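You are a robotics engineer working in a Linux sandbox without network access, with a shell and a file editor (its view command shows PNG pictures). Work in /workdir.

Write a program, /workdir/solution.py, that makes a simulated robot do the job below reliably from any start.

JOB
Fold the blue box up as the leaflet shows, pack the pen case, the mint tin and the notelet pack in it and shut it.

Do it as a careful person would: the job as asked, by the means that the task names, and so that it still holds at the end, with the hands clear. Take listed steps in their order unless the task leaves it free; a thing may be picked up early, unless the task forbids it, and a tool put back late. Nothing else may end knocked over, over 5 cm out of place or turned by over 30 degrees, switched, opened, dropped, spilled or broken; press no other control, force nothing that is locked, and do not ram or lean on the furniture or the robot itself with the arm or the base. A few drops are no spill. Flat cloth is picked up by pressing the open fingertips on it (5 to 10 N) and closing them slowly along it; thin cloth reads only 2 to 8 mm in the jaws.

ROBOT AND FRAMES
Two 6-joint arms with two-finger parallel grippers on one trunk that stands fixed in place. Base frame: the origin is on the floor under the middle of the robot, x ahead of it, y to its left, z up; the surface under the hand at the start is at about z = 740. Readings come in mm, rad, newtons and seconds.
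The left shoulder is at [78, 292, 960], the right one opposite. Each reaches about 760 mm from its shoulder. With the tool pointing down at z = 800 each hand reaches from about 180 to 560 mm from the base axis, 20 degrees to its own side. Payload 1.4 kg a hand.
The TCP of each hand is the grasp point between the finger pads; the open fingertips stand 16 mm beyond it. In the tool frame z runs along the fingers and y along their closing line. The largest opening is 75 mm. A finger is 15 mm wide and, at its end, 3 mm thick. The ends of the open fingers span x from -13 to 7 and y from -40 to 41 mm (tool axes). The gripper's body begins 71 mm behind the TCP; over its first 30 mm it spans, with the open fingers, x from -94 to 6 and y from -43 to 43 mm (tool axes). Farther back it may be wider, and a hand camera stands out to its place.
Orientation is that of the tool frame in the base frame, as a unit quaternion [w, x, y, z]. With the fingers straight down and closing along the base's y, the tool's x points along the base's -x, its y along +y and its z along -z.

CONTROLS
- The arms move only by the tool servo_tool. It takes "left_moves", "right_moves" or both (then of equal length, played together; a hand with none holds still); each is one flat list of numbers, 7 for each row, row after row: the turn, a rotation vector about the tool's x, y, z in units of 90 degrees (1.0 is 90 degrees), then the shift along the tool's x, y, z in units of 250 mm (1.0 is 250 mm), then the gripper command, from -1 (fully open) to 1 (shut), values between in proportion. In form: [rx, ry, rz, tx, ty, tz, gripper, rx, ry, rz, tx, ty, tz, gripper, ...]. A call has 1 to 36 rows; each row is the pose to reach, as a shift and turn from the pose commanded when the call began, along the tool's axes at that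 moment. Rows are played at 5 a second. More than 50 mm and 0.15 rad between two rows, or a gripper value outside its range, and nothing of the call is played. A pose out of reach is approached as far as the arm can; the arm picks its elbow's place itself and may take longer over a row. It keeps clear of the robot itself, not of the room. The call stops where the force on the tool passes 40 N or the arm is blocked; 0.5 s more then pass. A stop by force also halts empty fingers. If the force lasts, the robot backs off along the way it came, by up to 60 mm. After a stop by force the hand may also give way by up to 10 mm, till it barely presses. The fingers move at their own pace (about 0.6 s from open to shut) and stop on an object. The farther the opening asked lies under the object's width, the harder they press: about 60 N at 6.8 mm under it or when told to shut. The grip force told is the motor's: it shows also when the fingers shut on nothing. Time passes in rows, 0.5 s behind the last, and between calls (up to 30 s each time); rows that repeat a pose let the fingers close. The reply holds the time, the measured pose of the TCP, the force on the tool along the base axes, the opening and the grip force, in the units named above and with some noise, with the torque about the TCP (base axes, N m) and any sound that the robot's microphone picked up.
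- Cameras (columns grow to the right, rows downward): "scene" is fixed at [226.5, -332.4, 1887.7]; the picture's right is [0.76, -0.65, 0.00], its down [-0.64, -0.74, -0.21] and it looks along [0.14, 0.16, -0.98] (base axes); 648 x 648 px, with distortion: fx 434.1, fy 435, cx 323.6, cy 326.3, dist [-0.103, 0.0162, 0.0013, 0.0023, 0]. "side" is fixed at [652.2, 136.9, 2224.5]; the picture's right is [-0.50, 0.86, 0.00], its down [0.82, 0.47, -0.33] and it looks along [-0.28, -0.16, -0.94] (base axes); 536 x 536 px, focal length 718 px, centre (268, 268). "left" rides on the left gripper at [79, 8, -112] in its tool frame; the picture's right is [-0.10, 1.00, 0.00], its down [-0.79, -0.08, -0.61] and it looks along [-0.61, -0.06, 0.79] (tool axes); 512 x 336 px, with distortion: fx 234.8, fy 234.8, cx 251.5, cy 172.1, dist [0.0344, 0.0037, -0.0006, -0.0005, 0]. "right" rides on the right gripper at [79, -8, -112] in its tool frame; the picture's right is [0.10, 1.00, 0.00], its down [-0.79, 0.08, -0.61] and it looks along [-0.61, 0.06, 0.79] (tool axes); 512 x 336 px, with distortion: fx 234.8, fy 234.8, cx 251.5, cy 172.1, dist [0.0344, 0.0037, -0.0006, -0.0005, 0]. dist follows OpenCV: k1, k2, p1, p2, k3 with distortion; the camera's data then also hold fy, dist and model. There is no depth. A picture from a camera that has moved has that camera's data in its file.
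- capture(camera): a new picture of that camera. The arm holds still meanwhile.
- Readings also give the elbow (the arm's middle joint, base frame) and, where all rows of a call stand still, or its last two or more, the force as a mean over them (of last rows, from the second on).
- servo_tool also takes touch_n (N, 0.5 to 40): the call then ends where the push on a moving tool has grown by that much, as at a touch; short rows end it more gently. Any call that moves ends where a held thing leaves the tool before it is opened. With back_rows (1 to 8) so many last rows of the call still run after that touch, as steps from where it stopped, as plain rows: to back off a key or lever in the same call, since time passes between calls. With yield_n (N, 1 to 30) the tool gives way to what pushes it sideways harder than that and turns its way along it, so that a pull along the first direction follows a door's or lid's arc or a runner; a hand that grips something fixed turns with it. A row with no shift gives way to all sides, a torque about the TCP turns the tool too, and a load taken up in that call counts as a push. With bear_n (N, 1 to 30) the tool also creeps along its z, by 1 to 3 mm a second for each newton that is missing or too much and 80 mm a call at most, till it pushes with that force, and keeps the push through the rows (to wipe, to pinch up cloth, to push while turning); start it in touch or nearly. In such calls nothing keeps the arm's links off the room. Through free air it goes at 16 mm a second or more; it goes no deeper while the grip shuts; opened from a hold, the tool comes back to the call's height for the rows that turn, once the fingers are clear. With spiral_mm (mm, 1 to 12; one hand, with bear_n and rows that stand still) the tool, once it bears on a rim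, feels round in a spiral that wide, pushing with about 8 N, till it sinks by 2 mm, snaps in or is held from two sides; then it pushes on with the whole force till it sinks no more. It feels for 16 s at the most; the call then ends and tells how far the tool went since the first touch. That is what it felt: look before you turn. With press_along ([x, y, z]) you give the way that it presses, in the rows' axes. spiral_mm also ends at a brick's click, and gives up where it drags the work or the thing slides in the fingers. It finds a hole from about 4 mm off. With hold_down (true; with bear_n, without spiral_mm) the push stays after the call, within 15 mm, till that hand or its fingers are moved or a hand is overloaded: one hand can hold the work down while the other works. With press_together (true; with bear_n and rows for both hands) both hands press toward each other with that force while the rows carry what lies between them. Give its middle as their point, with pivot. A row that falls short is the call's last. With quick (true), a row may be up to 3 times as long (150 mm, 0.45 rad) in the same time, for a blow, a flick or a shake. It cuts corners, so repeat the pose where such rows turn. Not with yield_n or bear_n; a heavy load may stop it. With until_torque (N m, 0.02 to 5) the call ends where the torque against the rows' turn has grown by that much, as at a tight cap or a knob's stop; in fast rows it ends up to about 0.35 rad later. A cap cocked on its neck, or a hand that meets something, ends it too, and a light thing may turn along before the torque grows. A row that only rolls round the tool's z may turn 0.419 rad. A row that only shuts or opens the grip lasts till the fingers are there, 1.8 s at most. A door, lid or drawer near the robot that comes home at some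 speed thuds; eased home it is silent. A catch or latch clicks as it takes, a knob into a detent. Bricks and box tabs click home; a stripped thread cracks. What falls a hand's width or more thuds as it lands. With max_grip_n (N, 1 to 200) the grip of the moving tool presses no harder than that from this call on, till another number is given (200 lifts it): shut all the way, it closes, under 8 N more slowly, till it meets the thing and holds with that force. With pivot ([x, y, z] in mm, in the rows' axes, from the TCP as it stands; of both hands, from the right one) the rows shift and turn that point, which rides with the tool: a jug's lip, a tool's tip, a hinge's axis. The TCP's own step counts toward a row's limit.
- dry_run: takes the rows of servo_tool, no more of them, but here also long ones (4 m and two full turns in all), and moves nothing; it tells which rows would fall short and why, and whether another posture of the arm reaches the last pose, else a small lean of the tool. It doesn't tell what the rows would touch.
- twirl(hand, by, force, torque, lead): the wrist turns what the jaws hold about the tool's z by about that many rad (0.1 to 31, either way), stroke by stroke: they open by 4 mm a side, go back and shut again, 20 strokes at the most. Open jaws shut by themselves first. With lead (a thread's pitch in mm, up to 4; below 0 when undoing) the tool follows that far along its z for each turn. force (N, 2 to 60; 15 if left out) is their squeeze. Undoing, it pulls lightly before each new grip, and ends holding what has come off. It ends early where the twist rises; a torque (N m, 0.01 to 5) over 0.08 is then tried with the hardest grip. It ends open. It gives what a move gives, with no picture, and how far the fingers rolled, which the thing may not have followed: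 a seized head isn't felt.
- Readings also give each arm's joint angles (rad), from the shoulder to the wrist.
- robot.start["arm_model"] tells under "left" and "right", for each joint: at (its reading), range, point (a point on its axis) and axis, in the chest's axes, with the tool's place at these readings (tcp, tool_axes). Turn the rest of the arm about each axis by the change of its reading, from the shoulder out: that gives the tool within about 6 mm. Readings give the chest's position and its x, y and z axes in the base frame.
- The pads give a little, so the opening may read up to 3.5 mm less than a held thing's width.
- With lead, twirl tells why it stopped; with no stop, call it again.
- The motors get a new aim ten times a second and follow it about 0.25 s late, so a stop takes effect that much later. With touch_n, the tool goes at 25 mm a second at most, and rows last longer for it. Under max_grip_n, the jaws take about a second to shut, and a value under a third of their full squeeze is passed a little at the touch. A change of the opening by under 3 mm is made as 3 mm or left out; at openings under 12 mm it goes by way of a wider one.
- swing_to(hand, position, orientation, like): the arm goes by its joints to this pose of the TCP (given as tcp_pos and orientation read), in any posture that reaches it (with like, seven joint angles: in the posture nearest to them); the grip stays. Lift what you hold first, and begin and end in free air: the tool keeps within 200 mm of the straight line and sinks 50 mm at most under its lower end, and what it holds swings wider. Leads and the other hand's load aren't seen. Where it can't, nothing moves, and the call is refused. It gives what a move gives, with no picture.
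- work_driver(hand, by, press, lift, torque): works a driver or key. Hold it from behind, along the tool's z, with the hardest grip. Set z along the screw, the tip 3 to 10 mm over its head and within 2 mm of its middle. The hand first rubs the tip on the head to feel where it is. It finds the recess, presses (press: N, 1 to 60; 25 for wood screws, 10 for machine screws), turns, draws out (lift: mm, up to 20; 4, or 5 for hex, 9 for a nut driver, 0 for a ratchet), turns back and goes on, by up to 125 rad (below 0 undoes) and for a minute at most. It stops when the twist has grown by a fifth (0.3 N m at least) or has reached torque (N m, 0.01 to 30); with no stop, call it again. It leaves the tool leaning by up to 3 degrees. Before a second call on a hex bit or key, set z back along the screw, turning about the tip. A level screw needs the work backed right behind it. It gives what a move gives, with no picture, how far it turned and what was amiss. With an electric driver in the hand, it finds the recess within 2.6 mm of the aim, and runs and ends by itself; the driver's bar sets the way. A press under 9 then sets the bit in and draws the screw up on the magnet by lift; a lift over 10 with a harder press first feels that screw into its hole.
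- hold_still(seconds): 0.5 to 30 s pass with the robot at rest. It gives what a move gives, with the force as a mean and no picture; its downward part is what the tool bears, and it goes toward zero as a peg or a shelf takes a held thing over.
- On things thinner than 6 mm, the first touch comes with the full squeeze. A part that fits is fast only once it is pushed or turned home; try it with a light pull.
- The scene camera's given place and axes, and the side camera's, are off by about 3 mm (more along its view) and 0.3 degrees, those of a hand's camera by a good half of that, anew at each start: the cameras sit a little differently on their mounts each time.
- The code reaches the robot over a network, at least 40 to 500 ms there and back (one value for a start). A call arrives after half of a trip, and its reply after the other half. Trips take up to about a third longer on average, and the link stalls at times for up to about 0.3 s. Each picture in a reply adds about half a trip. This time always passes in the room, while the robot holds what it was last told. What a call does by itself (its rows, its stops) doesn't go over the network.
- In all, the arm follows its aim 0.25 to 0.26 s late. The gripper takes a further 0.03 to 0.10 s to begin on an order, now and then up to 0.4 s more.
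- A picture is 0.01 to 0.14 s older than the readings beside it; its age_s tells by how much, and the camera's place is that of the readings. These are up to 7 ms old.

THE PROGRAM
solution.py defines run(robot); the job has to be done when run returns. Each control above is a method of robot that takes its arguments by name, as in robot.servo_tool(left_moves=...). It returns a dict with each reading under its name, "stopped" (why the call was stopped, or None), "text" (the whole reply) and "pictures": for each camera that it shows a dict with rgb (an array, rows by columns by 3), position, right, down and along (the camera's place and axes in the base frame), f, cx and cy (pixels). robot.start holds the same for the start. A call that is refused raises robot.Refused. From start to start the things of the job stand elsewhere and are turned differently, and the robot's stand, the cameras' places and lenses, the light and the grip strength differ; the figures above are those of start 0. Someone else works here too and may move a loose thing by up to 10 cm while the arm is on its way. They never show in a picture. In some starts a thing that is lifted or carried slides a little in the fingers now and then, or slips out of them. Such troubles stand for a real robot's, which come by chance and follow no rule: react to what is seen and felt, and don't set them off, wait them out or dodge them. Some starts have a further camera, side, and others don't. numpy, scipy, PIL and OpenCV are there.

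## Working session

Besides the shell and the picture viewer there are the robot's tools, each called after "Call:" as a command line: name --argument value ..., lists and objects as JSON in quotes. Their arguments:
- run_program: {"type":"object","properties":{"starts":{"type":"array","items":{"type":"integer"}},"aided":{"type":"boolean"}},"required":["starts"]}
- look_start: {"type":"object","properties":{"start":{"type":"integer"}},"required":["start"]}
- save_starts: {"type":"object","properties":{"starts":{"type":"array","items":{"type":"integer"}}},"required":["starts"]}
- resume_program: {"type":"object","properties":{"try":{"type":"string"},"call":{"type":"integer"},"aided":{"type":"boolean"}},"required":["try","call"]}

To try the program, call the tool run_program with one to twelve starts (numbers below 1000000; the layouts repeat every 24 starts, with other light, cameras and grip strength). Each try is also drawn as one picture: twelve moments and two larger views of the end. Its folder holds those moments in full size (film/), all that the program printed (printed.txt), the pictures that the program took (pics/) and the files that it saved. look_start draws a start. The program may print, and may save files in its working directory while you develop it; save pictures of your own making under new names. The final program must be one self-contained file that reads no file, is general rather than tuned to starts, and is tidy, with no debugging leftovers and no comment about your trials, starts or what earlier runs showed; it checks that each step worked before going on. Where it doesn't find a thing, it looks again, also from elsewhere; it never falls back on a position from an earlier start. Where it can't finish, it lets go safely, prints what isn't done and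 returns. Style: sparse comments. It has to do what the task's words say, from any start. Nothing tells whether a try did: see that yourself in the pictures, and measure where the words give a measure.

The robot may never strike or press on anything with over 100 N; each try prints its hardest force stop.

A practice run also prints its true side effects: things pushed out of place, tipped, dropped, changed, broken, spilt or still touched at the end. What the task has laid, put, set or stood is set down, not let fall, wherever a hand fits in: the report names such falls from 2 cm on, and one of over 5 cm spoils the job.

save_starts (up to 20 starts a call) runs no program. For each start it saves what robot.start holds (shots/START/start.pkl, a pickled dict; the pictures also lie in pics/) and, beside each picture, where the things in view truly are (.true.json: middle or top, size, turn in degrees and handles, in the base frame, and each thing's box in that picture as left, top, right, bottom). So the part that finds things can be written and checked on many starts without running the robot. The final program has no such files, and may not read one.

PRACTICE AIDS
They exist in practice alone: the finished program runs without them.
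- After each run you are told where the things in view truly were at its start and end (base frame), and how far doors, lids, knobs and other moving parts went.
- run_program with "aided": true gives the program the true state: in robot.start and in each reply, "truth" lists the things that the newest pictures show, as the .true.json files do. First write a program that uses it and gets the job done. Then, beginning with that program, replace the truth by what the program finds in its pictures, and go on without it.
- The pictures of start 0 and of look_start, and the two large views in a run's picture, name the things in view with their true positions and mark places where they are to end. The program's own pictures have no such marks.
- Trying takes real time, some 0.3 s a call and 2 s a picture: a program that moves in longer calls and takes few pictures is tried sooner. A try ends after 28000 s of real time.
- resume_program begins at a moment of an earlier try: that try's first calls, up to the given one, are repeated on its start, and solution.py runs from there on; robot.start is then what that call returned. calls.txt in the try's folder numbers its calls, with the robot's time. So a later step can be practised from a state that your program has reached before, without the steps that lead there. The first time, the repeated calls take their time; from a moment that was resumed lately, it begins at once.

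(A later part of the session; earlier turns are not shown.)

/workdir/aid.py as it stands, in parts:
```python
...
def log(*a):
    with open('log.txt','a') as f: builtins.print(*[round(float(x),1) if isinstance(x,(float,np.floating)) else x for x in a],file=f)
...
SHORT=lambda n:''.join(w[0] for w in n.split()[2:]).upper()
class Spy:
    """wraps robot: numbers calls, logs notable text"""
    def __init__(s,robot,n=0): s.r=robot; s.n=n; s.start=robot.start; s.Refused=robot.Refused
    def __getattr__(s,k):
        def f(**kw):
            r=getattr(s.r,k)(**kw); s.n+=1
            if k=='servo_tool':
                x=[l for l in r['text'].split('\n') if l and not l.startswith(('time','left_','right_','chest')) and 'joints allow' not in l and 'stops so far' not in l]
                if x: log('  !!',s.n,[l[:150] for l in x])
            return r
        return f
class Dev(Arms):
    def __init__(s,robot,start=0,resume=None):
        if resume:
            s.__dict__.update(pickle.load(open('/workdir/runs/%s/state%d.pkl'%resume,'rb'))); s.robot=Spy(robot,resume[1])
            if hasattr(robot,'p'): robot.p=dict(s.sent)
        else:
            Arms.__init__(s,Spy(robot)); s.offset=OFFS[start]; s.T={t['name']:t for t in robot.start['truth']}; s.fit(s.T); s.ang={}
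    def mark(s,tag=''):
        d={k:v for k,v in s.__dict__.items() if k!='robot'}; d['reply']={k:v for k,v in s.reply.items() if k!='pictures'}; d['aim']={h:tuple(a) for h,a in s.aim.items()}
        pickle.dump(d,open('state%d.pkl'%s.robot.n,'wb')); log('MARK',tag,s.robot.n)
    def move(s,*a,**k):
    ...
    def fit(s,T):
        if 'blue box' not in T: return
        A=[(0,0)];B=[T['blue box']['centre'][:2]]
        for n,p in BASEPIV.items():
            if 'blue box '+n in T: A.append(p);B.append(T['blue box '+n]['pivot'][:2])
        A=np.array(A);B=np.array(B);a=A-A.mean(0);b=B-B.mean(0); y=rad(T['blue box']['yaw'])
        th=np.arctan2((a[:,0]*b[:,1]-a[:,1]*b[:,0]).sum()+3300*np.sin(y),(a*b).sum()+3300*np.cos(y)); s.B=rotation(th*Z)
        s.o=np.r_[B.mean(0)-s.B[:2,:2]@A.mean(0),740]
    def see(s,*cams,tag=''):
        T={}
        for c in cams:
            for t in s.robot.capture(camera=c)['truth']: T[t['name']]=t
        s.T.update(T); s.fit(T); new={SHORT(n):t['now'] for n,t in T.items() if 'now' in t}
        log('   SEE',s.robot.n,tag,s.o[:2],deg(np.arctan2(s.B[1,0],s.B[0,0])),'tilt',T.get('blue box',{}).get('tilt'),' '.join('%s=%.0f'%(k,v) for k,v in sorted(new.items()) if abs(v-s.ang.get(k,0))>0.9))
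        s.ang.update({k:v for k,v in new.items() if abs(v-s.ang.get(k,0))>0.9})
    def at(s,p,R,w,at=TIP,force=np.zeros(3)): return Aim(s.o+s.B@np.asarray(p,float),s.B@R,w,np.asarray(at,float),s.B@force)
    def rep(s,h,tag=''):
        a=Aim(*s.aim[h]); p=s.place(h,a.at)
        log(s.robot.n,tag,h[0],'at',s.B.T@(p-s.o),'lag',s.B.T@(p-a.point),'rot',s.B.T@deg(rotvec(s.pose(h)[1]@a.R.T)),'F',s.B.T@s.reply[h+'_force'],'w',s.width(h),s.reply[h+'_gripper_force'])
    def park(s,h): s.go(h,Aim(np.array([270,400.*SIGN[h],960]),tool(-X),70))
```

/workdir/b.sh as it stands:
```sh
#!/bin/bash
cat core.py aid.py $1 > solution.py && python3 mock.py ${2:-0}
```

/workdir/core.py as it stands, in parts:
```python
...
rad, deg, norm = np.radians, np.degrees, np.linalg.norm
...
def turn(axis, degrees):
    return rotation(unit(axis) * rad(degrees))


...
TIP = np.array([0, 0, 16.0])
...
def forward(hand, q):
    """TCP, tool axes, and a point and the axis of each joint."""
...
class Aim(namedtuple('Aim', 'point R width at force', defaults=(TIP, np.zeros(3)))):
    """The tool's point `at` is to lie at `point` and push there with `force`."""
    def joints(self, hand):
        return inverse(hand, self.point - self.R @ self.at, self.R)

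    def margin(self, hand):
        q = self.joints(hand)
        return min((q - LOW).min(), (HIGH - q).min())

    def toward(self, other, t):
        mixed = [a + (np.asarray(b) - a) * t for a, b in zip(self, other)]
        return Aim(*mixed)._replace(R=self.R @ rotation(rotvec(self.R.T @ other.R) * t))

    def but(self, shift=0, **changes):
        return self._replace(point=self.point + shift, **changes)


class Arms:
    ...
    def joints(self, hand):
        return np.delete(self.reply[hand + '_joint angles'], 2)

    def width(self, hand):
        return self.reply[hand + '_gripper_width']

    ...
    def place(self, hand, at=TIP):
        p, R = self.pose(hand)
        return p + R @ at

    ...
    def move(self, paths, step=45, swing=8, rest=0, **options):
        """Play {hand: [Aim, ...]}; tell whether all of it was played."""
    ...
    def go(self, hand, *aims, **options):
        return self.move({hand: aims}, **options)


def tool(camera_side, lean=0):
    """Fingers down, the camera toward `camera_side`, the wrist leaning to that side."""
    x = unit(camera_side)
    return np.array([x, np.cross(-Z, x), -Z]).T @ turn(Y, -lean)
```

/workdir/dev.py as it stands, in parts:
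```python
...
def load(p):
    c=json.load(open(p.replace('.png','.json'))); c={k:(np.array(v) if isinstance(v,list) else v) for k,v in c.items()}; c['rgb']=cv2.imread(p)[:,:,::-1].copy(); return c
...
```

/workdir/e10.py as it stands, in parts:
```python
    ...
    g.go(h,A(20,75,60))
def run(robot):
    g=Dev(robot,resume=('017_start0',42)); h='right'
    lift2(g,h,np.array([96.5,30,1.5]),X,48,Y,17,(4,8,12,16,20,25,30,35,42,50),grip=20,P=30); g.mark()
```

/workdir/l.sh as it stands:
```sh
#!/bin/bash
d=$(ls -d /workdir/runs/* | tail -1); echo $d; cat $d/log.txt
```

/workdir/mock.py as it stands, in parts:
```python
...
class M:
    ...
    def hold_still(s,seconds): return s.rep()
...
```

View /workdir/v/a.png

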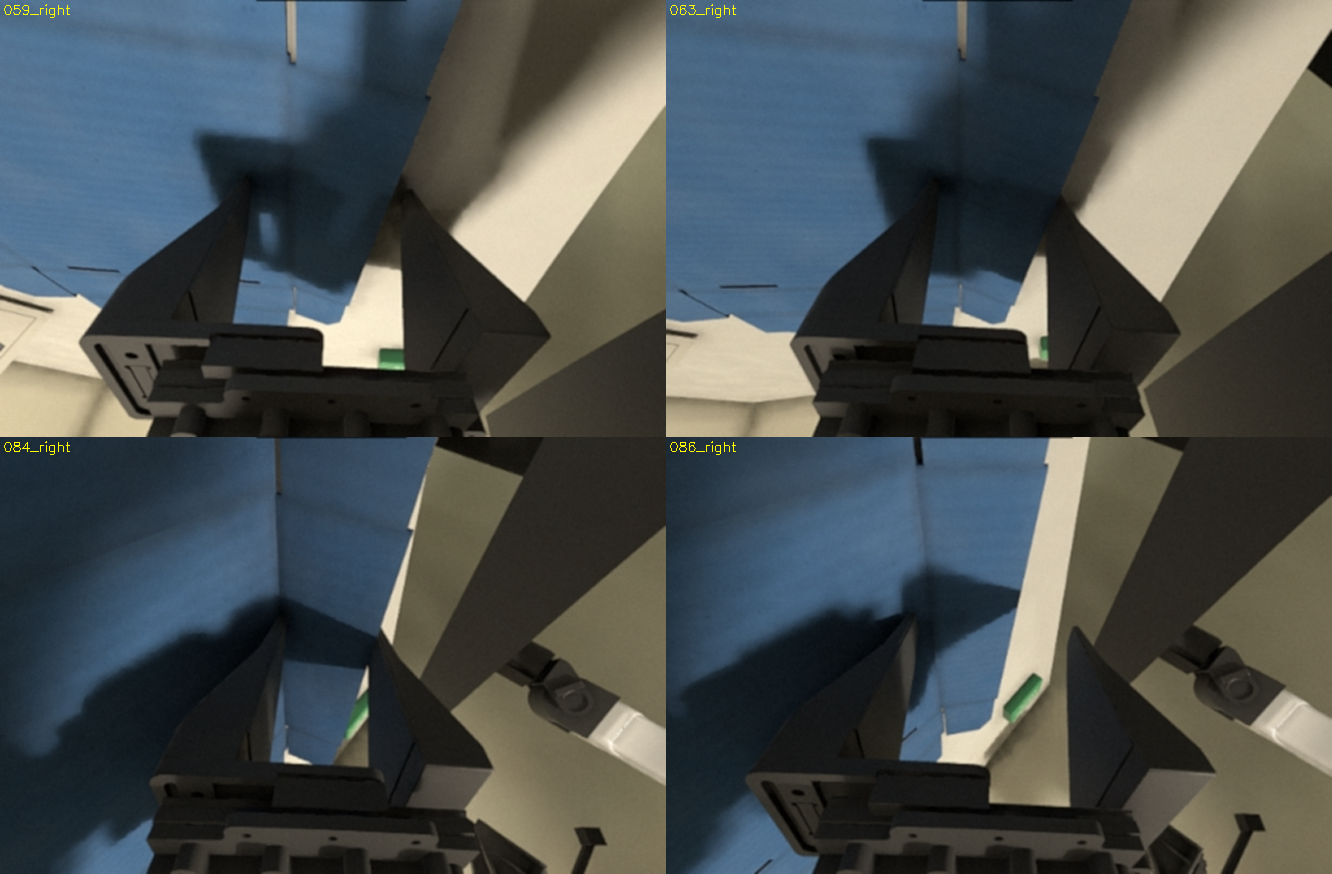

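```bash
cd /workdir && tail -2 runs/018_start0/calls.txt && python3 - <<'EOF'
s=open('e10.py').read()
s=s[:s.index('def run')]+'''
def run(robot):
    g=Dev(robot,resume=('018_start0',73)); h='right'
    hinge=np.array([96.5,30,1.5]); out=X; axis=np.cross(out,Z); R0=tool(Y,17); sy=np.sign(R0[:,1]@out)
    def A(f,w,dz=0,F=0,cmd=None):
        return g.at(hinge-out*5+Z*(1.5+dz),turn(axis,f)@R0,w if cmd is None else cmd,[6,-sy*w/2,16],-F*Z)
    g.go(h,A(0,62,50),max_grip_n=25); g.go(h,A(0,62,8),step=25); g.go(h,A(0,62,-2),A(0,62,0,20),step=6)
    g.go(h,A(0,44,0,20,0),rest=3); g.rep(h,'shut'); g.see(h)
    for f in(10,20,30,15,0):
        g.go(h,A(f,g.width(h),0,20,0)); g.rep(h,f); g.see(h)
        if g.width(h)<8: break
    def C(t,w,r=10,F=0): return g.at(hinge+turn(axis,t)@out*r,turn(axis,t-90)@R0,w,[6,0,16],-F*Z)
    g.go(h,C(80,50),rest=3); g.see(h); g.mark()
    for t,wait in((90,0),(90,10),(110,0),(125,0),(140,0),(140,10),(150,0)):
        g.go(h,C(g.ang['RS'] if g.ang['RS']>80 else 80,0),rest=3,max_grip_n=200); g.go(h,C(t,0,F=8),swing=5)
        if wait: g.robot.hold_still(seconds=wait)
        g.rep(h,t); g.see(h)
        g.go(h,C(max(80,t-40),0),C(max(80,t-40),50),rest=3); g.see(h)
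    g.go(h,C(90,50,80)); g.robot.hold_still(seconds=30); g.see(h); g.mark()
'''
open('e10.py','w').write(s)
EOF
./b.sh e10.py
```

```text
72 109.1 s capture
73 110.7 s servo_tool
mock ok 31
```

Call:
resume_program --try "018_start0" --call 73 --aided true

```text
start 0: the program crashed; ended at 187 s after 42 calls; force stops 0; side effects: welcome right side is still touched; picture: runs/019_start0/film.png
truly, at the start (base frame, mm): blue box middle [401.0, -12.0, 741.0], turned 161.0 degrees; pen case middle [265.0, -463.0, 750.0], turned 86.0 degrees; blue box inside top [400.0, -13.0, 743.0], turned 161.0 degrees; mint tin middle [258.0, 321.0, 750.0], turned -10.0 degrees; notelet pack middle [460.0, 296.0, 749.0], turned -165.0 degrees; blue box right front ear middle [324.0, 138.0, 741.0], turned to -0.0 degrees (shut 90.0, open 0.0); blue box wall top middle [447.0, 124.0, 741.0], turned to -0.0 degrees (shut 90.0, open 0.0); blue box inner wall middle [455.0, 149.0, 741.0], turned to 0.0 degrees (shut 90.0, open 0.0); blue box front wall middle [438.0, 98.0, 741.0], turned to -0.0 degrees (shut 90.0, open 0.0); blue box right side middle [287.0, 27.0, 741.0], turned to 0.0 degrees (shut 90.0, open 0.0); blue box right back ear middle [250.0, -83.0, 741.0], turned to 0.0 degrees (shut 90.0, open 0.0); blue box back wall middle [364.0, -122.0, 741.0], turned to -0.0 degrees (shut 90.0, open 0.0); blue box right lid wing middle [223.0, -194.0, 741.0], turned to 0.0 degrees (shut 90.0, open 0.0); blue box left front ear middle [553.0, 61.0, 741.0], turned to -0.0 degrees (shut 90.0, open 0.0); blue box lid middle [329.0, -226.0, 741.0], turned to 0.0 degrees (shut 90.0, open 0.0); blue box left side middle [515.0, -50.0, 741.0], turned to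 0.0 degrees (shut 90.0, open 0.0)
truly, at the end (base frame, mm): blue box middle [457.0, -5.0, 741.0], turned 156.0 degrees; pen case middle [265.0, -463.0, 750.0], turned 86.0 degrees; blue box inside top [456.0, -6.0, 743.0], turned 156.0 degrees; mint tin middle [258.0, 321.0, 750.0], turned -10.0 degrees; notelet pack middle [460.0, 296.0, 749.0], turned -165.0 degrees; blue box right side middle [366.0, 36.0, 765.0], turned to 82.2 degrees (shut 90.0, open 0.0); blue box right back ear middle [318.0, -69.0, 765.0], turned to -0.9 degrees (shut 90.0, open 0.0); blue box back wall middle [409.0, -110.0, 741.0], turned to 0.0 degrees (shut 90.0, open 0.0); blue box right front ear middle [413.0, 143.0, 765.0], turned to -0.9 degrees (shut 90.0, open 0.0); blue box front wall middle [504.0, 101.0, 742.0], turned to 0.0 degrees (shut 90.0, open 0.0); blue box right lid wing middle [261.0, -169.0, 742.0], turned to 0.1 degrees (shut 90.0, open 0.0); blue box wall top middle [515.0, 126.0, 742.0], turned to -0.0 degrees (shut 90.0, open 0.0); blue box lid middle [364.0, -211.0, 741.0], turned to -0.0 degrees (shut 90.0, open 0.0); blue box left side middle [567.0, -54.0, 743.0], turned to 3.3 degrees (shut 90.0, open 0.0); blue box inner wall middle [526.0, 150.0, 742.0], turned to -0.0 degrees (shut 90.0, open 0.0); blue box left back ear middle [519.0, -159.0, 743.0], turned to 0.2 degrees (shut 90.0, open 0.0)
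truly, parts that move: blue box right front ear turns from 90 (shut) to 0 (open) degrees: -0 at the start, -5.6 to -0 on the way, -0.9 at the end; blue box wall top turns from 90 (shut) to 0 (open) degrees: -0 at the start, -0 to -0 on the way, -0 at the end; blue box inner wall turns from 90 (shut) to 0 (open) degrees: 0 at the start, 0 to 0 on the way, -0 at the end; blue box front wall turns from 90 (shut) to 0 (open) degrees: -0 at the start, -0 to 0.9 on the way, 0 at the end; blue box right side turns from 90 (shut) to 0 (open) degrees: 0 at the start, 0 to 138.3 on the way, 82.2 at the end; blue box right back ear turns from 90 (shut) to 0 (open) degrees: 0 at the start, -5.7 to 0.1 on the way, -0.9 at the end; blue box back wall turns from 90 (shut) to 0 (open) degrees: -0 at the start, -0 to 0.3 on the way, 0 at the end; blue box right lid wing turns from 90 (shut) to 0 (open) degrees: 0 at the start, 0 to 0.1 on the way, 0.1 at the end
Traceback (most recent call last):
  File "solution.py", line 279, in run
    g.go(h,C(g.ang['RS'] if g.ang['RS']>80 else 80,0),rest=3,max_grip_n=200); g.go(h,C(t,0,F=8),swing=5)
                                                                              ~~~~^^^^^^^^^^^^^^^^^^^^^^
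  File "solution.py", line 169, in go
    return self.move({hand: aims}, **options)
           ~~~~~~~~~^^^^^^^^^^^^^^^^^^^^^^^^^
  File "solution.py", line 208, in move
    s.aim={h:Aim(*v) for h,v in s.aim.items()}; return Arms.move(s,*a,**k)
                                                       ~~~~~~~~~^^^^^^^^^^
  File "solution.py", line 150, in move
    raise Failed('a pose is out of reach')
<run_path>.Failed: a pose is out of reach
```

```bash
cd /workdir && ./l.sh
```

```text
/workdir/runs/019_start0
77 shut r at [91.8 34.4 -1.4] lag [ 0.3  4.4 -4.4] rot [0.8 0.1 0.4] F [ 0.7  3.1 18.6] w 29.4 4.0
   SEE 78  [402.  -13.4] 160.9 tilt 0 RS=58
79 10 r at [84.8 33.7 -2.6] lag [-6.7  3.7 -5.6] rot [0.8 3.  0.5] F [ 1.   4.9 19.7] w 2.6 39.0
   SEE 80  [401.  -13.4] 160.9 tilt 0 RS=95
   SEE 82  [405.  -15.8] 160.8 tilt 0 RS=47
MARK  82
84 90 r at [93.7 31.6 11.5] lag [-2.8  1.6  0. ] rot [ 0.3  1.8 -0. ] F [2.5 2.5 8.5] w 1.9 59.4
   SEE 85  [409.8 -14. ] 160.5 tilt 0 RS=88
   SEE 87  [419.  -15.4] 159.0 tilt 0 RS=47
90 90 r at [93.3 27.9 16.7] lag [-3.2 -2.1  5.2] rot [-0.3  2.1  0.2] F [1.3 0.4 9.7] w 1.9 60.5
   SEE 91  [426.8  -9.6] 158.8 tilt 0 RS=87
   SEE 93  [436.2 -10.2] 157.6 tilt 0 RS=47
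95 110 r at [86.2 25.8 15.9] lag [-6.9 -4.2  5. ] rot [-0.8  2.5 -0.2] F [ 2.4  3.9 10.7] w 1.9 59.8
   SEE 96  [444.2  -8.4] 157.2 tilt 0 RS=107
   SEE 98  [446.   -6.6] 157.0 tilt 0 RS=54
100 125 r at [85.  27.7 12. ] lag [-5.8 -2.3  2.3] rot [-0.4  2.2 -0.1] F [2.3 2.4 8. ] w 1.9 60.1
   SEE 101  [451.4  -5.8] 156.5 tilt 0 RS=122
   SEE 103  [452.8  -5. ] 156.2 tilt 0 RS=63
105 140 r at [85.7 30.7  7.7] lag [-3.1  0.7 -0.3] rot [-0.   1.4  0.6] F [-0.2 -0.6  6.5] w 2.2 60.2
   SEE 106  [454.6  -3.2] 156.5 tilt 0 RBE=-3 RFE=-3 RS=138
   SEE 108  [455.2  -4.2] 155.9 tilt 0 RBE=-1 RFE=-1 RS=72
111 140 r at [88.  31.   6.7] lag [-0.9  1.  -1.2] rot [-0.   1.3  0.9] F [6.3 6.4 8.5] w 1.9 60.0
   SEE 112  [455.4  -3.6] 156.4 tilt 0 RBE=-6 RFE=-6 RS=138
   SEE 114  [456.2  -4.6] 155.8 tilt 0 RBE=-1 RFE=-1 RS=82
```

```bash
cd /workdir && tail -3 runs/019_start0/calls.txt && python3 - <<'EOF'
s=open('aid.py').read()
s=s.replace("pickle.dump(d,open('state%d.pkl'%s.robot.n,'wb')); log('MARK',tag,s.robot.n)","STATES[s.robot.n]=pickle.dumps(d); pickle.dump(STATES,open('states.pkl','wb'))")
s=s.replace("s.__dict__.update(pickle.load(open('/workdir/runs/%s/state%d.pkl'%resume,'rb')))","s.__dict__.update(pickle.loads(pickle.load(open('/workdir/runs/%s/states.pkl'%resume[0],'rb'))[resume[1]]))")
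s=s.replace("class Spy:","STATES={}\nclass Spy:")
s=s.replace("if abs(v-s.ang.get(k,0))>0.9})\n","if abs(v-s.ang.get(k,0))>0.9}); s.mark()\n")
s=s.replace("'w',s.width(h)","'M',np.round(s.B.T@s.reply[h+'_torque']*1000).astype(int),'w',s.width(h)")
s=s.replace("Arms.__init__(s,Spy(robot));","r=Spy(robot,n0)\n            if 'left_force' not in r.start: r.start=r.hold_still(seconds=0.5)\n            Arms.__init__(s,r);").replace("resume=None):","resume=None,n0=0):")
open('aid.py','w').write(s)
s=open('e10.py').read()
s=s[:s.index('def run')]+'''
def run(robot):
    g=Dev(robot,n0=114); h='right'
    hinge=np.array([96.5,30,1.5]); out=X; axis=np.cross(out,Z); R0=tool(Y,17)
    def C(t,w,r=10,F=0): return g.at(hinge+turn(axis,t)@out*r,turn(axis,t-90)@R0,w,[6,0,16],-F*Z)
    g.go(h,C(82,70)); g.robot.hold_still(seconds=30); g.see(h,tag='after 30 s')
    g.go(h,C(82,0),rest=3,max_grip_n=200); g.o=np.array([385,-10,742.]); g.B=turn(Z,158); g.go(h,C(82,0),step=10); g.see(h)
    for t,wait in((140,30),(140,30),(150,2),(150,10)):
        g.go(h,C(g.ang['RS'],0),rest=3); g.go(h,C(t,0,F=6),swing=5); g.rep(h,t)
        g.reply=g.robot.hold_still(seconds=wait)
        g.rep(h,t); g.see(h)
        g.go(h,C(88,0),C(88,70),rest=3); g.see(h)
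    g.go(h,C(90,50,80)); g.robot.hold_still(seconds=30); g.see(h);g.robot.hold_still(seconds=30); g.see(h)
'''
open('e10.py','w').write(s)
EOF
./b.sh e10.py
```

```text
113 184.9 s servo_tool
114 185.1 s capture
115 187.1 s servo_toolTraceback (most recent call last):
  File "/workdir/mock.py", line 23, in <module>
    runpy.run_path(src)['run'](m); print('mock ok',m.n)
    ~~~~~~~~~~~~~~~~~~~~~~~~~~^^^
  File "/workdir/solution.py", line 277, in run
    g.go(h,C(g.ang['RS'],0),rest=3); g.go(h,C(t,0,F=6),swing=5); g.rep(h,t)
             ~~~~~^^^^^^
KeyError: 'RS'
```

Call:
resume_program --try "019_start0" --call 114 --aided true

```text
start 0: the program ran to its end; ended at 395 s after 35 calls; force stops 0; side effects: none; picture: runs/020_start0/film.png
truly, at the start (base frame, mm): blue box middle [401.0, -12.0, 741.0], turned 161.0 degrees; pen case middle [265.0, -463.0, 750.0], turned 86.0 degrees; blue box inside top [400.0, -13.0, 743.0], turned 161.0 degrees; mint tin middle [258.0, 321.0, 750.0], turned -10.0 degrees; notelet pack middle [460.0, 296.0, 749.0], turned -165.0 degrees; blue box right front ear middle [324.0, 138.0, 741.0], turned to -0.0 degrees (shut 90.0, open 0.0); blue box wall top middle [447.0, 124.0, 741.0], turned to -0.0 degrees (shut 90.0, open 0.0); blue box inner wall middle [455.0, 149.0, 741.0], turned to 0.0 degrees (shut 90.0, open 0.0); blue box front wall middle [438.0, 98.0, 741.0], turned to -0.0 degrees (shut 90.0, open 0.0); blue box right side middle [287.0, 27.0, 741.0], turned to 0.0 degrees (shut 90.0, open 0.0); blue box right back ear middle [250.0, -83.0, 741.0], turned to 0.0 degrees (shut 90.0, open 0.0); blue box back wall middle [364.0, -122.0, 741.0], turned to -0.0 degrees (shut 90.0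, open 0.0); blue box right lid wing middle [223.0, -194.0, 741.0], turned to 0.0 degrees (shut 90.0, open 0.0); blue box left front ear middle [553.0, 61.0, 741.0], turned to -0.0 degrees (shut 90.0, open 0.0); blue box lid middle [329.0, -226.0, 741.0], turned to 0.0 degrees (shut 90.0, open 0.0); blue box left side middle [515.0, -50.0, 741.0], turned to 0.0 degrees (shut 90.0, open 0.0)
truly, at the end (base frame, mm): blue box middle [408.0, -5.0, 742.0], turned 161.0 degrees; pen case middle [265.0, -463.0, 750.0], turned 86.0 degrees; blue box inside top [408.0, -6.0, 743.0], turned 161.0 degrees; mint tin middle [258.0, 321.0, 750.0], turned -10.0 degrees; notelet pack middle [460.0, 296.0, 749.0], turned -165.0 degrees; blue box right side middle [316.0, 27.0, 766.0], turned to 86.5 degrees (shut 90.0, open 0.0); blue box right back ear middle [274.0, -80.0, 765.0], turned to -8.7 degrees (shut 90.0, open 0.0); blue box back wall middle [370.0, -114.0, 742.0], turned to -0.1 degrees (shut 90.0, open 0.0); blue box right front ear middle [351.0, 139.0, 765.0], turned to -8.4 degrees (shut 90.0, open 0.0); blue box front wall middle [447.0, 104.0, 742.0], turned to 0.0 degrees (shut 90.0, open 0.0); blue box right lid wing middle [228.0, -185.0, 742.0], turned to 0.0 degrees (shut 90.0, open 0.0); blue box wall top middle [456.0, 130.0, 742.0], turned to 0.0 degrees (shut 90.0, open 0.0); blue box lid middle [334.0, -218.0, 741.0], turned to 0.1 degrees (shut 90.0, open 0.0); blue box left side middle [522.0, -45.0, 743.0], turned to 3.5 degrees (shut 90.0, open 0.0); blue box inner wall middle [465.0, 156.0, 742.0], turned to -0.0 degrees (shut 90.0, open 0.0); blue box left back ear middle [484.0, -153.0, 743.0], turned to 0.1 degrees (shut 90.0, open 0.0)
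truly, parts that move: blue box right front ear turns from 90 (shut) to 0 (open) degrees: -0 at the start, -20.5 to -0 on the way, -8.4 at the end; blue box wall top turns from 90 (shut) to 0 (open) degrees: -0 at the start, -0 to -0 on the way, 0 at the end; blue box inner wall turns from 90 (shut) to 0 (open) degrees: 0 at the start, 0 to 0 on the way, -0 at the end; blue box front wall turns from 90 (shut) to 0 (open) degrees: -0 at the start, -0 to 0.9 on the way, 0 at the end; blue box right side turns from 90 (shut) to 0 (open) degrees: 0 at the start, 0 to 145 on the way, 86.5 at the end; blue box right back ear turns from 90 (shut) to 0 (open) degrees: 0 at the start, -20.9 to 0.1 on the way, -8.7 at the end; blue box back wall turns from 90 (shut) to 0 (open) degrees: -0 at the start, -0.4 to 0.3 on the way, -0.1 at the end; blue box right lid wing turns from 90 (shut) to 0 (open) degrees: 0 at the start, 0 to 0.1 on the way, 0 at the end
```

```bash
cd /workdir && ./l.sh
```

```text
/workdir/runs/020_start0
   SEE 117 after 30 s [456.2  -4.6] 155.8 tilt 0 LS=3 RS=82
   SEE 120  [388.6 -10. ] 158.0 tilt 0 RS=81
122 140 r at [87.2 30.   8. ] lag [-1.7 -0.   0.1] rot [-0.3  1.6  0.6] F [3.7 3.4 6.3] M [-184  163 -150] w 1.9 59.8
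123 140 r at [87.1 29.8  7.9] lag [-1.8 -0.2 -0. ] rot [-0.2  1.6  0.6] F [1.7 1.6 6.9] M [-32 160 -40] w 1.9 60.4
   SEE 124  [389.6  -8. ] 158.6 tilt 0 RBE=-5 RFE=-5 RS=138
   SEE 126  [391.2  -8. ] 158.1 tilt 0 RBE=-1 RFE=-1 RS=82
128 140 r at [87.1 30.5  7.9] lag [-1.7  0.5 -0. ] rot [-0.2  1.6  0.6] F [3.7 3.5 5.4] M [-165  171 -170] w 1.9 60.3
129 140 r at [86.9 30.1  8.1] lag [-1.9  0.1  0.2] rot [-0.2  1.6  0.6] F [2.  0.9 6.5] M [-60 148 -40] w 1.9 60.1
   SEE 130  [392.6  -7. ] 158.6 tilt 0 RBE=-5 RFE=-5 RS=138
   SEE 132  [393.2  -7.2] 158.3 tilt 0 RBE=-1 RFE=-1 RS=82
134 150 r at [80.9 29.2  7.2] lag [-6.9 -0.8  0.7] rot [-0.9  4.5  2.4] F [ 5.6  3.7 10.2] M [ 268 1001  130] w 2.6 60.2
135 150 r at [80.1 28.7  7.4] lag [-7.8 -1.3  0.9] rot [-0.8  4.4  2.1] F [ 1.3 -1.1  7.8] M [333 326 160] w 2.2 59.8
   SEE 136  [402.  -5.] 160.1 tilt 0 RBE=-17 RFE=-17 RS=144
   SEE 138  [402.4  -5.6] 159.8 tilt 0 RBE=-4 RFE=-4 RS=85
140 150 r at [83.2 29.2  7.8] lag [-4.6 -0.8  1.3] rot [-1.   3.8  2.2] F [1.3 1.  6.2] M [ 174  885 -130] w 2.6 60.6
141 150 r at [82.2 29.6  7.5] lag [-5.7 -0.4  1. ] rot [-0.7  3.6  1.8] F [3.7 1.8 7. ] M [290 341 150] w 2.2 60.5
   SEE 142  [407.6  -3.6] 161.3 tilt 0 RBE=-21 RFE=-20 RS=145
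   SEE 144  [408.4  -4.8] 160.7 tilt 0 RBE=-9 RFE=-8 RS=86
   SEE 147  [408.4  -4.8] 160.7 tilt 0 
   SEE 149  [408.4  -4.8] 160.7 tilt 0 
```

```bash
cd /workdir
cat > s1.py <<'EOF'
FINGER = np.array([(x, s * y, z) for z in range(16, -56, -2) for s in (-1, 1)
                   for y in [np.interp(-z, [-16, -3, 12, 22, 35, 55], [3, 5.5, 9, 14, 20, 30])]
                   for x in (6.3, np.interp(-z, [-16, -6, 7, 17, 36, 50], [-5, -13, -24, -35, -60, -90]))])
def raise_flap(g,h,hinge,out,L,cam,lean,phi=32,grip=11,P=28,d=19):
    axis=np.cross(out,Z); R0=tool(cam,lean); sy=np.sign(R0[:,1]@out)
    def A(f,w,dz=0,F=0,cmd=None):
        return g.at(hinge-out*d+Z*(1.5+dz),turn(axis,f)@R0,w if cmd is None else cmd,[6,-sy*w/2,16],-F*Z)
    w0=min(L+d+8,75)
    g.go(h,A(-2,w0,70))
    for k in range(6):
        g.go(h,A(-2,w0,8),step=25,max_grip_n=grip)
        g.go(h,A(-2,w0,-1),A(-2,w0,0,P),step=6)
        g.go(h,A(-2,L+d,0,P,0),rest=2); g.rep(h,'shut'); w=g.width(h)
        g.go(h,A(phi,w-3,0,P*0.8,0),swing=4,rest=8); g.rep(h,'tilted'); g.see(h)
        if 1<g.width(h)<8: return True
        if g.width(h)>20: grip=25; d=6; P=20; w0=66
        a=g.aim[h]; a=a.but(force=0*Z); a=a._replace(point=g.place(h,a.at)*[1,1,0]+Z*746)
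        g.go(h,a,a.but(width=min(75,max(50,g.width(h)+16))),rest=2); g.see(h)
def crease(g,h,hinge,out,cam,lean,t,wait=8):
    axis=np.cross(out,Z); R0=tool(cam,lean)
    def C(t,w,r=14,F=0): return g.at(hinge+turn(axis,t)@out*r,turn(axis,t-90)@R0,w,[6,0,16],-F*Z)
    g.go(h,C(120,0,5),rest=10); g.go(h,C(85,0,5),C(85,30,6),C(85,30,6),C(85,30),C(85,0),rest=3,max_grip_n=200)
    g.go(h,C(t,0,F=4),swing=5); g.robot.hold_still(seconds=wait); g.rep(h,t); g.see(h)
    g.go(h,C(88,0),C(88,30),rest=2); g.go(h,C(88,30,80)); g.see(h)
def hold(g,h,p,R,P):
    g.go(h,g.at(np.r_[p,80],R,0,[6,0,16]),g.at(np.r_[p,10],R,0,[6,0,16]),step=30)
    g.go(h,g.at(np.r_[p,1],R,0,[6,0,16]),g.at(np.r_[p,3],R,0,[6,0,16],-P*Z),step=6)
def unhold(g,h):
    a=Aim(*g.aim[h]).but(force=0*Z); g.go(h,a,a.but(10*Z),a.but(85*Z))
def ear(g,h,s,e,R,top,side=85,wait=8):
    body=(FINGER-TIP)@R.T; body=body[body[:,2]<16]
    def A(t,z=31,gap=0):
        c,n=np.cos(rad(t)),np.sin(rad(t)); d=np.array([-s*n,e*c,0]); N=np.array([s*c,e*n,0])
        return g.at(np.array([s*(96.5+40*np.cos(rad(side))),e*88.3,z])+d*33+N*(1.5+gap-(body@N).min()),R,0)
    g.go(h,A(-12,85,6)); g.go(h,A(-12,31,6),*[A(t) for t in np.linspace(0,top,10)],step=15)
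    g.robot.hold_still(seconds=wait); g.rep(h,('ear',s,e)); g.see(h)
    g.go(h,A(120),A(100),A(80),A(80,85),step=20); g.see(h)
EOF
cat > e11.py <<'EOF'
def run(robot):
    g=Dev(robot,resume=('020_start0',149)); h='right'
    hinge=np.array([-96.5,30,1.5])
    raise_flap(g,h,hinge,-X,48,Y,25); crease(g,h,hinge,-X,Y,25,147)
    hold(g,'right',[0,75],tool(Y,30),15)
    for s in(1,-1): ear(g,'left',s,-1,tool(-Y+0.5*X,20),143)
    unhold(g,'right'); hold(g,'left',[0,-125],tool(-Y+0.5*X,25),20)
    for s,top in((1,143),(-1,160)): ear(g,'right',s,1,tool(Y,20),top)
    unhold(g,'left'); g.see('side','left')
EOF
cat > b.sh <<'EOF'
#!/bin/bash
cat core.py aid.py s1.py $1 > solution.py && python3 mock.py ${2:-0}
EOF
./b.sh e11.py
```

```text
Traceback (most recent call last):
  File "/workdir/mock.py", line 23, in <module>
    runpy.run_path(src)['run'](m); print('mock ok',m.n)
    ~~~~~~~~~~~~~~~~~~~~~~~~~~^^^
  File "/workdir/solution.py", line 274, in run
    for s in(1,-1): ear(g,'left',s,-1,tool(-Y+0.5*X,20),143)
                    ~~~^^^^^^^^^^^^^^^^^^^^^^^^^^^^^^^^^^^^^
  File "/workdir/solution.py", line 266, in ear
    g.go(h,A(-12,85,6)); g.go(h,A(-12,31,6),*[A(t) for t in np.linspace(0,top,10)],step=15)
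    ~~~~^^^^^^^^^^^^^^^
  File "/workdir/solution.py", line 169, in go
    return self.move({hand: aims}, **options)
           ~~~~~~~~~^^^^^^^^^^^^^^^^^^^^^^^^^
  File "/workdir/solution.py", line 211, in move
    s.aim={h:Aim(*v) for h,v in s.aim.items()}; return Arms.move(s,*a,**k)
                                                       ~~~~~~~~~^^^^^^^^^^
  File "/workdir/solution.py", line 150, in move
    raise Failed('a pose is out of reach')
<run_path>.Failed: a pose is out of reach
```

Call:
resume_program --try "020_start0" --call 149 --aided true

```text
start 0: the program ran to its end; ended at 542 s after 67 calls; force stops 0; side effects: none; picture: runs/021_start0/film.png
truly, at the start (base frame, mm): blue box middle [401.0, -12.0, 741.0], turned 161.0 degrees; pen case middle [265.0, -463.0, 750.0], turned 86.0 degrees; blue box inside top [400.0, -13.0, 743.0], turned 161.0 degrees; mint tin middle [258.0, 321.0, 750.0], turned -10.0 degrees; notelet pack middle [460.0, 296.0, 749.0], turned -165.0 degrees; blue box right front ear middle [324.0, 138.0, 741.0], turned to -0.0 degrees (shut 90.0, open 0.0); blue box wall top middle [447.0, 124.0, 741.0], turned to -0.0 degrees (shut 90.0, open 0.0); blue box inner wall middle [455.0, 149.0, 741.0], turned to 0.0 degrees (shut 90.0, open 0.0); blue box front wall middle [438.0, 98.0, 741.0], turned to -0.0 degrees (shut 90.0, open 0.0); blue box right side middle [287.0, 27.0, 741.0], turned to 0.0 degrees (shut 90.0, open 0.0); blue box right back ear middle [250.0, -83.0, 741.0], turned to 0.0 degrees (shut 90.0, open 0.0); blue box back wall middle [364.0, -122.0, 741.0], turned to -0.0 degrees (shut 90.0, open 0.0); blue box right lid wing middle [223.0, -194.0, 741.0], turned to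 0.0 degrees (shut 90.0, open 0.0); blue box left front ear middle [553.0, 61.0, 741.0], turned to -0.0 degrees (shut 90.0, open 0.0); blue box lid middle [329.0, -226.0, 741.0], turned to 0.0 degrees (shut 90.0, open 0.0); blue box left side middle [515.0, -50.0, 741.0], turned to 0.0 degrees (shut 90.0, open 0.0)
truly, at the end (base frame, mm): blue box middle [366.0, 25.0, 742.0], turned 164.0 degrees; pen case middle [265.0, -463.0, 750.0], turned 86.0 degrees; blue box inside top [365.0, 23.0, 743.0], turned 164.0 degrees; mint tin middle [258.0, 321.0, 750.0], turned -10.0 degrees; notelet pack middle [460.0, 296.0, 749.0], turned -165.0 degrees; blue box left back ear middle [410.0, -81.0, 767.0], turned to 85.9 degrees (shut 90.0, open 0.0); blue box front wall middle [397.0, 137.0, 742.0], turned to -0.0 degrees (shut 90.0, open 0.0); blue box wall top middle [404.0, 163.0, 742.0], turned to 1.3 degrees (shut 90.0, open 0.0); blue box inner wall middle [411.0, 189.0, 743.0], turned to 1.2 degrees (shut 90.0, open 0.0); blue box left front ear middle [460.0, 101.0, 767.0], turned to 70.3 degrees (shut 90.0, open 0.0); blue box back wall middle [335.0, -86.0, 741.0], turned to 0.0 degrees (shut 90.0, open 0.0); blue box right front ear middle [304.0, 164.0, 766.0], turned to 1.5 degrees (shut 90.0, open 0.0); blue box left side middle [461.0, -1.0, 766.0], turned to 85.8 degrees (shut 90.0, open 0.0); blue box left lid wing middle [411.0, -226.0, 742.0], turned to 1.3 degrees (shut 90.0, open 0.0); blue box lid middle [305.0, -193.0, 741.0], turned to 0.0 degrees (shut 90.0, open 0.0); blue box right back ear middle [241.0, -60.0, 765.0], turned to 1.9 degrees (shut 90.0, open 0.0)
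truly, parts that move: blue box right front ear turns from 90 (shut) to 0 (open) degrees: -0 at the start, -20.5 to 1.6 on the way, 1.5 at the end; blue box wall top turns from 90 (shut) to 0 (open) degrees: -0 at the start, -0 to 1.3 on the way, 1.3 at the end; blue box inner wall turns from 90 (shut) to 0 (open) degrees: 0 at the start, -0.1 to 1.4 on the way, 1.2 at the end; blue box front wall turns from 90 (shut) to 0 (open) degrees: -0 at the start, -0.1 to 0.5 on the way, -0 at the end; blue box right side turns from 90 (shut) to 0 (open) degrees: 0 at the start, 0 to 145 on the way, 86.5 at the end; blue box right back ear turns from 90 (shut) to 0 (open) degrees: 0 at the start, -20.9 to 4.4 on the way, 1.9 at the end; blue box back wall turns from 90 (shut) to 0 (open) degrees: -0 at the start, -0.9 to 0.5 on the way, 0 at the end; blue box right lid wing turns from 90 (shut) to 0 (open) degrees: 0 at the start, 0 to 0.5 on the way, 0.5 at the end
```

```bash
cd /workdir && ./l.sh
```

```text
/workdir/runs/021_start0
153 shut r at [-73.6  38.   -5.8] lag [ 3.9  8.  -8.8] rot [ 1.8 -0.5  0.3] F [-0.9 -0.5 26. ] M [-105 -757   10] w 67.5 9.0
  !! 154 ['stopped in row 17 (right hand): the arm was blocked (hand on something outside); the commanded pose is now the measured one']
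154 tilted r at [-99.6  28.2  10.9] lag [0. 0. 0.] rot [0. 0. 0.] F [1.6 2.1 1.2] M [-74  59  40] w 19.5 0.1
   SEE 155  [402.   -4.2] 160.8 tilt 0 LS=20
   SEE 157  [401.   3.] 161.3 tilt 0 LS=18
160 shut r at [-70.4  40.   -5.1] lag [ 7.1 10.  -8.1] rot [ 2.4 -0.6  0.8] F [-1.  -1.6 28.1] M [ -93 -411   30] w 64.0 7.3
  !! 161 ['stopped in row 17 (right hand): the arm was blocked (hand on something outside); the commanded pose is now the measured one']
161 tilted r at [-103.7   27.8   17.3] lag [0. 0. 0.] rot [0. 0. 0.] F [-0.6 -1.3  6.9] M [   4 -294   20] w 40.3 13.4
   SEE 162  [391.6   7. ] 161.9 tilt 0 LS=54
   SEE 164  [392.8   8. ] 161.9 tilt 0 LS=27
167 shut r at [-85.5  38.7  -2.5] lag [ 5.   8.7 -5.5] rot [ 2.  -1.   0.6] F [ 0.3  2.3 24.5] M [ -60 -525  -70] w 48.3 12.9
168 tilted r at [-85.9  36.9  -0.7] lag [ 4.6  6.9 -3.7] rot [ 0.8 -1.3 -0.8] F [ 1.3  2.7 18.4] M [-233 -350   30] w 31.0 21.1
   SEE 169  [391.2   8. ] 161.9 tilt 0 LS=71
   SEE 171  [385.    9.6] 162.2 tilt 0 LS=38 RS=86
174 shut r at [-82.4  38.3  -2.7] lag [ 8.1  8.3 -5.7] rot [ 1.9 -0.9  0.7] F [-2.2 -1.9 19.9] M [ -58 -376   50] w 48.6 5.6
175 tilted r at [-71.9  39.3 -11.4] lag [ 18.6   9.3 -14.4] rot [ 1.5 -4.2  0.5] F [ 2.9  2.6 16. ] M [-380  -27  -20] w 2.6 26.0
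   SEE 176  [385.  10.] 162.3 tilt 0 LS=119
180 147 r at [-78.6  35.1   3.3] lag [ 6.2  5.1 -5.9] rot [ 0.5 -2.8 -0.1] F [-1.4  0.8  6.2] M [ -56 -385  150] w 2.2 60.4
   SEE 181  [374.4  17.6] 163.6 tilt 0 LBE=-22 LFE=-22 LS=144
   SEE 184  [362.2  26.4] 164.5 tilt 0 LBE=-9 LFE=-9 LLW=1 LS=85
189 ('ear', 1, -1) l at [ 89.5 -80.9  26.7] lag [ 15.7 -14.2  -4.3] rot [-3.2 -3.4  0.8] F [ 1.9 -1.6  3.7] M [-130 -129  -40] w 0.0 46.1
   SEE 190  [362.4  26. ] 164.3 tilt 0 IW=1 RFE=1 RS=112 WT=1
   SEE 192  [363.6  26. ] 163.8 tilt 0 RS=86
195 ('ear', -1, -1) l at [-76.3 -87.   34.5] lag [ -5.4 -18.1   3.5] rot [-3.5  1.2  1.1] F [ 6.5 -2.9  1.8] M [-121   59   40] w 0.0 45.8
   SEE 196  [363.8  26. ] 163.7 tilt 0 LFE=120 LS=92
   SEE 198  [363.8  26. ] 163.7 tilt 0 LFE=70 LS=86
204 ('ear', 1, 1) r at [91.1 97.3 26.4] lag [19.5 28.9 -4.6] rot [ 5.9 -4.7  0.2] F [2.3 3.5 1.5] M [ 70 -63  30] w 0.0 43.2
   SEE 205  [364.  26.] 163.7 tilt 0 RBE=3 RS=107
   SEE 207  [365.8  25. ] 164.4 tilt 0 RBE=2 RS=87
210 ('ear', -1, 1) r at [-73.6  72.8  27.9] lag [ 6.6 12.3 -3.1] rot [ 2.2 -1.9 -0. ] F [4.2 4.7 2.3] M [-18  26  10] w 0.0 43.4
   SEE 211  [365.8  25. ] 164.4 tilt 0 LBE=145 LS=90
   SEE 213  [365.8  25. ] 164.4 tilt 0 LBE=86 LS=86
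   SEE 216  [365.8  25. ] 164.4 tilt 0 
```

```bash
cd /workdir
python3 - <<'EOF'
s=open('/workdir/s1.py').read()
s=s.replace("swing=4,rest=8); g.rep(h,'tilted')","swing=4); g.reply=g.robot.hold_still(seconds=2); g.rep(h,'tilted')")
s+='''
def ear2(g,h,s,e,flip,t0,top=149,wait=8):
    def A(t,w,z=24):
        c,n=np.cos(rad(t)),np.sin(rad(t)); d=np.array([-s*n,e*c,0])
        return g.at(np.array([s*97.5,e*88.3,z])+d*(36+6*flip),tool(d*flip,12),w,[6,0,16])
    g.go(h,A(t0,30,85),max_grip_n=30); g.go(h,A(t0,30),A(t0,0),step=20,rest=2); g.rep(h,'ear pinch')
    g.go(h,*[A(t,0) for t in np.linspace(t0,top,8)])
    g.robot.hold_still(seconds=wait); g.rep(h,('ear',s,e)); g.see(h)
    g.go(h,A(120,0),A(100,0),A(84,0),A(84,24),rest=2); g.go(h,A(84,24,90)); g.see(h)
'''
open('/workdir/s1.py','w').write(s)
EOF
cat > e12.py <<'EOF'
def run(robot):
    g=Dev(robot,resume=('021_start0',216))
    if hasattr(robot,'p'): g.fit=lambda T:0
    hold(g,'left',[0,-125],tool(-Y+0.5*X,25),15)
    ear2(g,'right',1,1,-1,2) if 0 else ear2(g,'right',1,1,1,2)
    unhold(g,'left'); hold(g,'right',[0,125],tool(Y,30),15)
    ear2(g,'left',-1,-1,1,70); ear2(g,'left',1,-1,-1,2)
    unhold(g,'right'); g.park('right'); h='left'
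    hinge=np.array([0,-143,1.5])
    raise_flap(g,h,hinge,-Y,50,X,15,d=16); g.see('side')
EOF
./b.sh e12.py
```

```text
Traceback (most recent call last):
  File "/workdir/mock.py", line 23, in <module>
    runpy.run_path(src)['run'](m); print('mock ok',m.n)
    ~~~~~~~~~~~~~~~~~~~~~~~~~~^^^
  File "/workdir/solution.py", line 282, in run
    ear2(g,'right',1,1,-1,2) if 0 else ear2(g,'right',1,1,1,2)
                                       ~~~~^^^^^^^^^^^^^^^^^^^
  File "/workdir/solution.py", line 275, in ear2
    g.go(h,*[A(t,0) for t in np.linspace(t0,top,8)])
    ~~~~^^^^^^^^^^^^^^^^^^^^^^^^^^^^^^^^^^^^^^^^^^^^
  File "/workdir/solution.py", line 169, in go
    return self.move({hand: aims}, **options)
           ~~~~~~~~~^^^^^^^^^^^^^^^^^^^^^^^^^
  File "/workdir/solution.py", line 211, in move
    s.aim={h:Aim(*v) for h,v in s.aim.items()}; return Arms.move(s,*a,**k)
                                                       ~~~~~~~~~^^^^^^^^^^
  File "/workdir/solution.py", line 150, in move
    raise Failed('a pose is out of reach')
<run_path>.Failed: a pose is out of reach
```

```bash
cd /workdir && python3 - <<'EOF'
s=open('core.py').read()
s=s.replace('''        return self.move({hand: aims}, **options)
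''','''        return self.move({hand: aims}, **options)

    def route(self, hand, a, b):
        """A straight way for the fingertips, the wrist turning as its joints allow."""
        qa, qb = a.joints(hand), b.joints(hand)
        count = int(np.abs(qb - qa).max() / 0.5) + 1
        return [a.toward(b, t)._replace(R=forward(hand, qa + (qb - qa) * t)[1]) for t in np.arange(1, count) / count] + [b]

    def travel(self, hand, aim, **options):
        return self.go(hand, *self.route(hand, Aim(*self.aim[hand]), aim), **options)
''')
open('core.py','w').write(s)
s=open('aid.py').read()
s=s.replace("if 'blue box' not in T: return","if 'blue box' not in T or (hasattr(s.robot.r,'p') and hasattr(s,'o')): return")
s=s.replace("def park(s,h): s.go(","def park(s,h): s.travel(")
s=s.replace("hasattr(robot,'p')","'p' in vars(robot)").replace("hasattr(s.robot.r,'p')","'p' in vars(s.robot.r)")
open('aid.py','w').write(s)
s=open('s1.py').read()
s=s.replace("g.go(h,A(-2,w0,70))","g.travel(h,A(-2,w0,70))").replace("g.go(h,g.at(np.r_[p,80],R,0,[6,0,16]),","g.travel(h,g.at(np.r_[p,80],R,0,[6,0,16])); g.go(h,")
s=s.replace("def ear2(g,h,s,e,flip,t0","def ear2(g,h,s,e,t0").replace("    g.go(h,A(t0,30,85),max_grip_n=30);","""    m={}
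    for flip in(1,-1): m[flip]=min(A(t,0).margin(h) for t in np.linspace(t0,top,12))
    flip=max(m,key=m.get); log('ear',s,e,np.array(list(m.values()))*57)
    g.travel(h,A(t0,30,85),max_grip_n=30);""")
open('s1.py','w').write(s)
EOF
cat > e12.py <<'EOF'
def run(robot):
    g=Dev(robot,resume=('021_start0',216))
    hold(g,'left',[0,-125],tool(-Y+0.5*X,25),15)
    ear2(g,'right',1,1,2)
    unhold(g,'left'); hold(g,'right',[0,125],tool(Y,30),15)
    ear2(g,'left',-1,-1,70); ear2(g,'left',1,-1,2)
    unhold(g,'right'); g.park('right'); h='left'
    hinge=np.array([0,-143,1.5])
    raise_flap(g,h,hinge,-Y,50,X,15,d=16); g.see('side')
EOF
./b.sh e12.py; grep '^ear' /tmp/mock/log.txt
```

```text
ear 1 1 [-51.6 -37.7]Traceback (most recent call last):
  File "/workdir/mock.py", line 23, in <module>
    runpy.run_path(src)['run'](m); print('mock ok',m.n)
    ~~~~~~~~~~~~~~~~~~~~~~~~~~^^^
  File "/workdir/solution.py", line 293, in run
    ear2(g,'right',1,1,2)
    ~~~~^^^^^^^^^^^^^^^^^
  File "/workdir/solution.py", line 286, in ear2
    g.travel(h,A(t0,30,85),max_grip_n=30); g.go(h,A(t0,30),A(t0,0),step=20,rest=2); g.rep(h,'ear pinch')
    ~~~~~~~~^^^^^^^^^^^^^^^^^^^^^^^^^^^^^
  File "/workdir/solution.py", line 178, in travel
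    return self.go(hand, *self.route(hand, Aim(*self.aim[hand]), aim), **options)
           ~~~~~~~^^^^^^^^^^^^^^^^^^^^^^^^^^^^^^^^^^^^^^^^^^^^^^^^^^^^^^^^^^^^^^^
  File "/workdir/solution.py", line 169, in go
    return self.move({hand: aims}, **options)
           ~~~~~~~~~^^^^^^^^^^^^^^^^^^^^^^^^^
  File "/workdir/solution.py", line 220, in move
    s.aim={h:Aim(*v) for h,v in s.aim.items()}; return Arms.move(s,*a,**k)
                                                       ~~~~~~~~~^^^^^^^^^^
  File "/workdir/solution.py", line 150, in move
    raise Failed('a pose is out of reach')
<run_path>.Failed: a pose is out of reach
```

```bash
cd /workdir && sed -i "s/ear2(g,'right',1,1,2)/ear2(g,'right',1,1,2,88,3); ear2(g,'right',1,1,48)/" e12.py && ./b.sh e12.py; grep '^ear' /tmp/mock/log.txt
```

```text
ear 1 1 [  4.8 -37.7]Traceback (most recent call last):
  File "/workdir/mock.py", line 23, in <module>
    runpy.run_path(src)['run'](m); print('mock ok',m.n)
    ~~~~~~~~~~~~~~~~~~~~~~~~~~^^^
  File "/workdir/solution.py", line 293, in run
    ear2(g,'right',1,1,2,88,3); ear2(g,'right',1,1,48)
    ~~~~^^^^^^^^^^^^^^^^^^^^^^
  File "/workdir/solution.py", line 289, in ear2
    g.go(h,A(120,0),A(100,0),A(84,0),A(84,24),rest=2); g.go(h,A(84,24,90)); g.see(h)
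    ~~~~^^^^^^^^^^^^^^^^^^^^^^^^^^^^^^^^^^^^^^^^^^^^^
  File "/workdir/solution.py", line 169, in go
    return self.move({hand: aims}, **options)
           ~~~~~~~~~^^^^^^^^^^^^^^^^^^^^^^^^^
  File "/workdir/solution.py", line 220, in move
    s.aim={h:Aim(*v) for h,v in s.aim.items()}; return Arms.move(s,*a,**k)
                                                       ~~~~~~~~~^^^^^^^^^^
  File "/workdir/solution.py", line 150, in move
    raise Failed('a pose is out of reach')
<run_path>.Failed: a pose is out of reach
```

```bash
cd /workdir && sed -i "s/g.go(h,A(120,0),A(100,0),A(84,0),A(84,24),rest=2); g.go(h,A(84,24,90)); g.see(h)/b=0.66*top-13; g.go(h,*[A(t,0) for t in np.linspace(top,b,4)],A(b,24),rest=2); g.go(h,A(b,24,90)); g.see(h)/" s1.py && ./b.sh e12.py; grep '^ear' /tmp/mock/log.txt
```

```text
mock ok 70
ear 1 1 [  4.8 -37.7]
ear 1 1 [-51.6  12.2]
ear -1 -1 [ 37.2 -60.2]
ear 1 -1 [-61.5  18.6]
```

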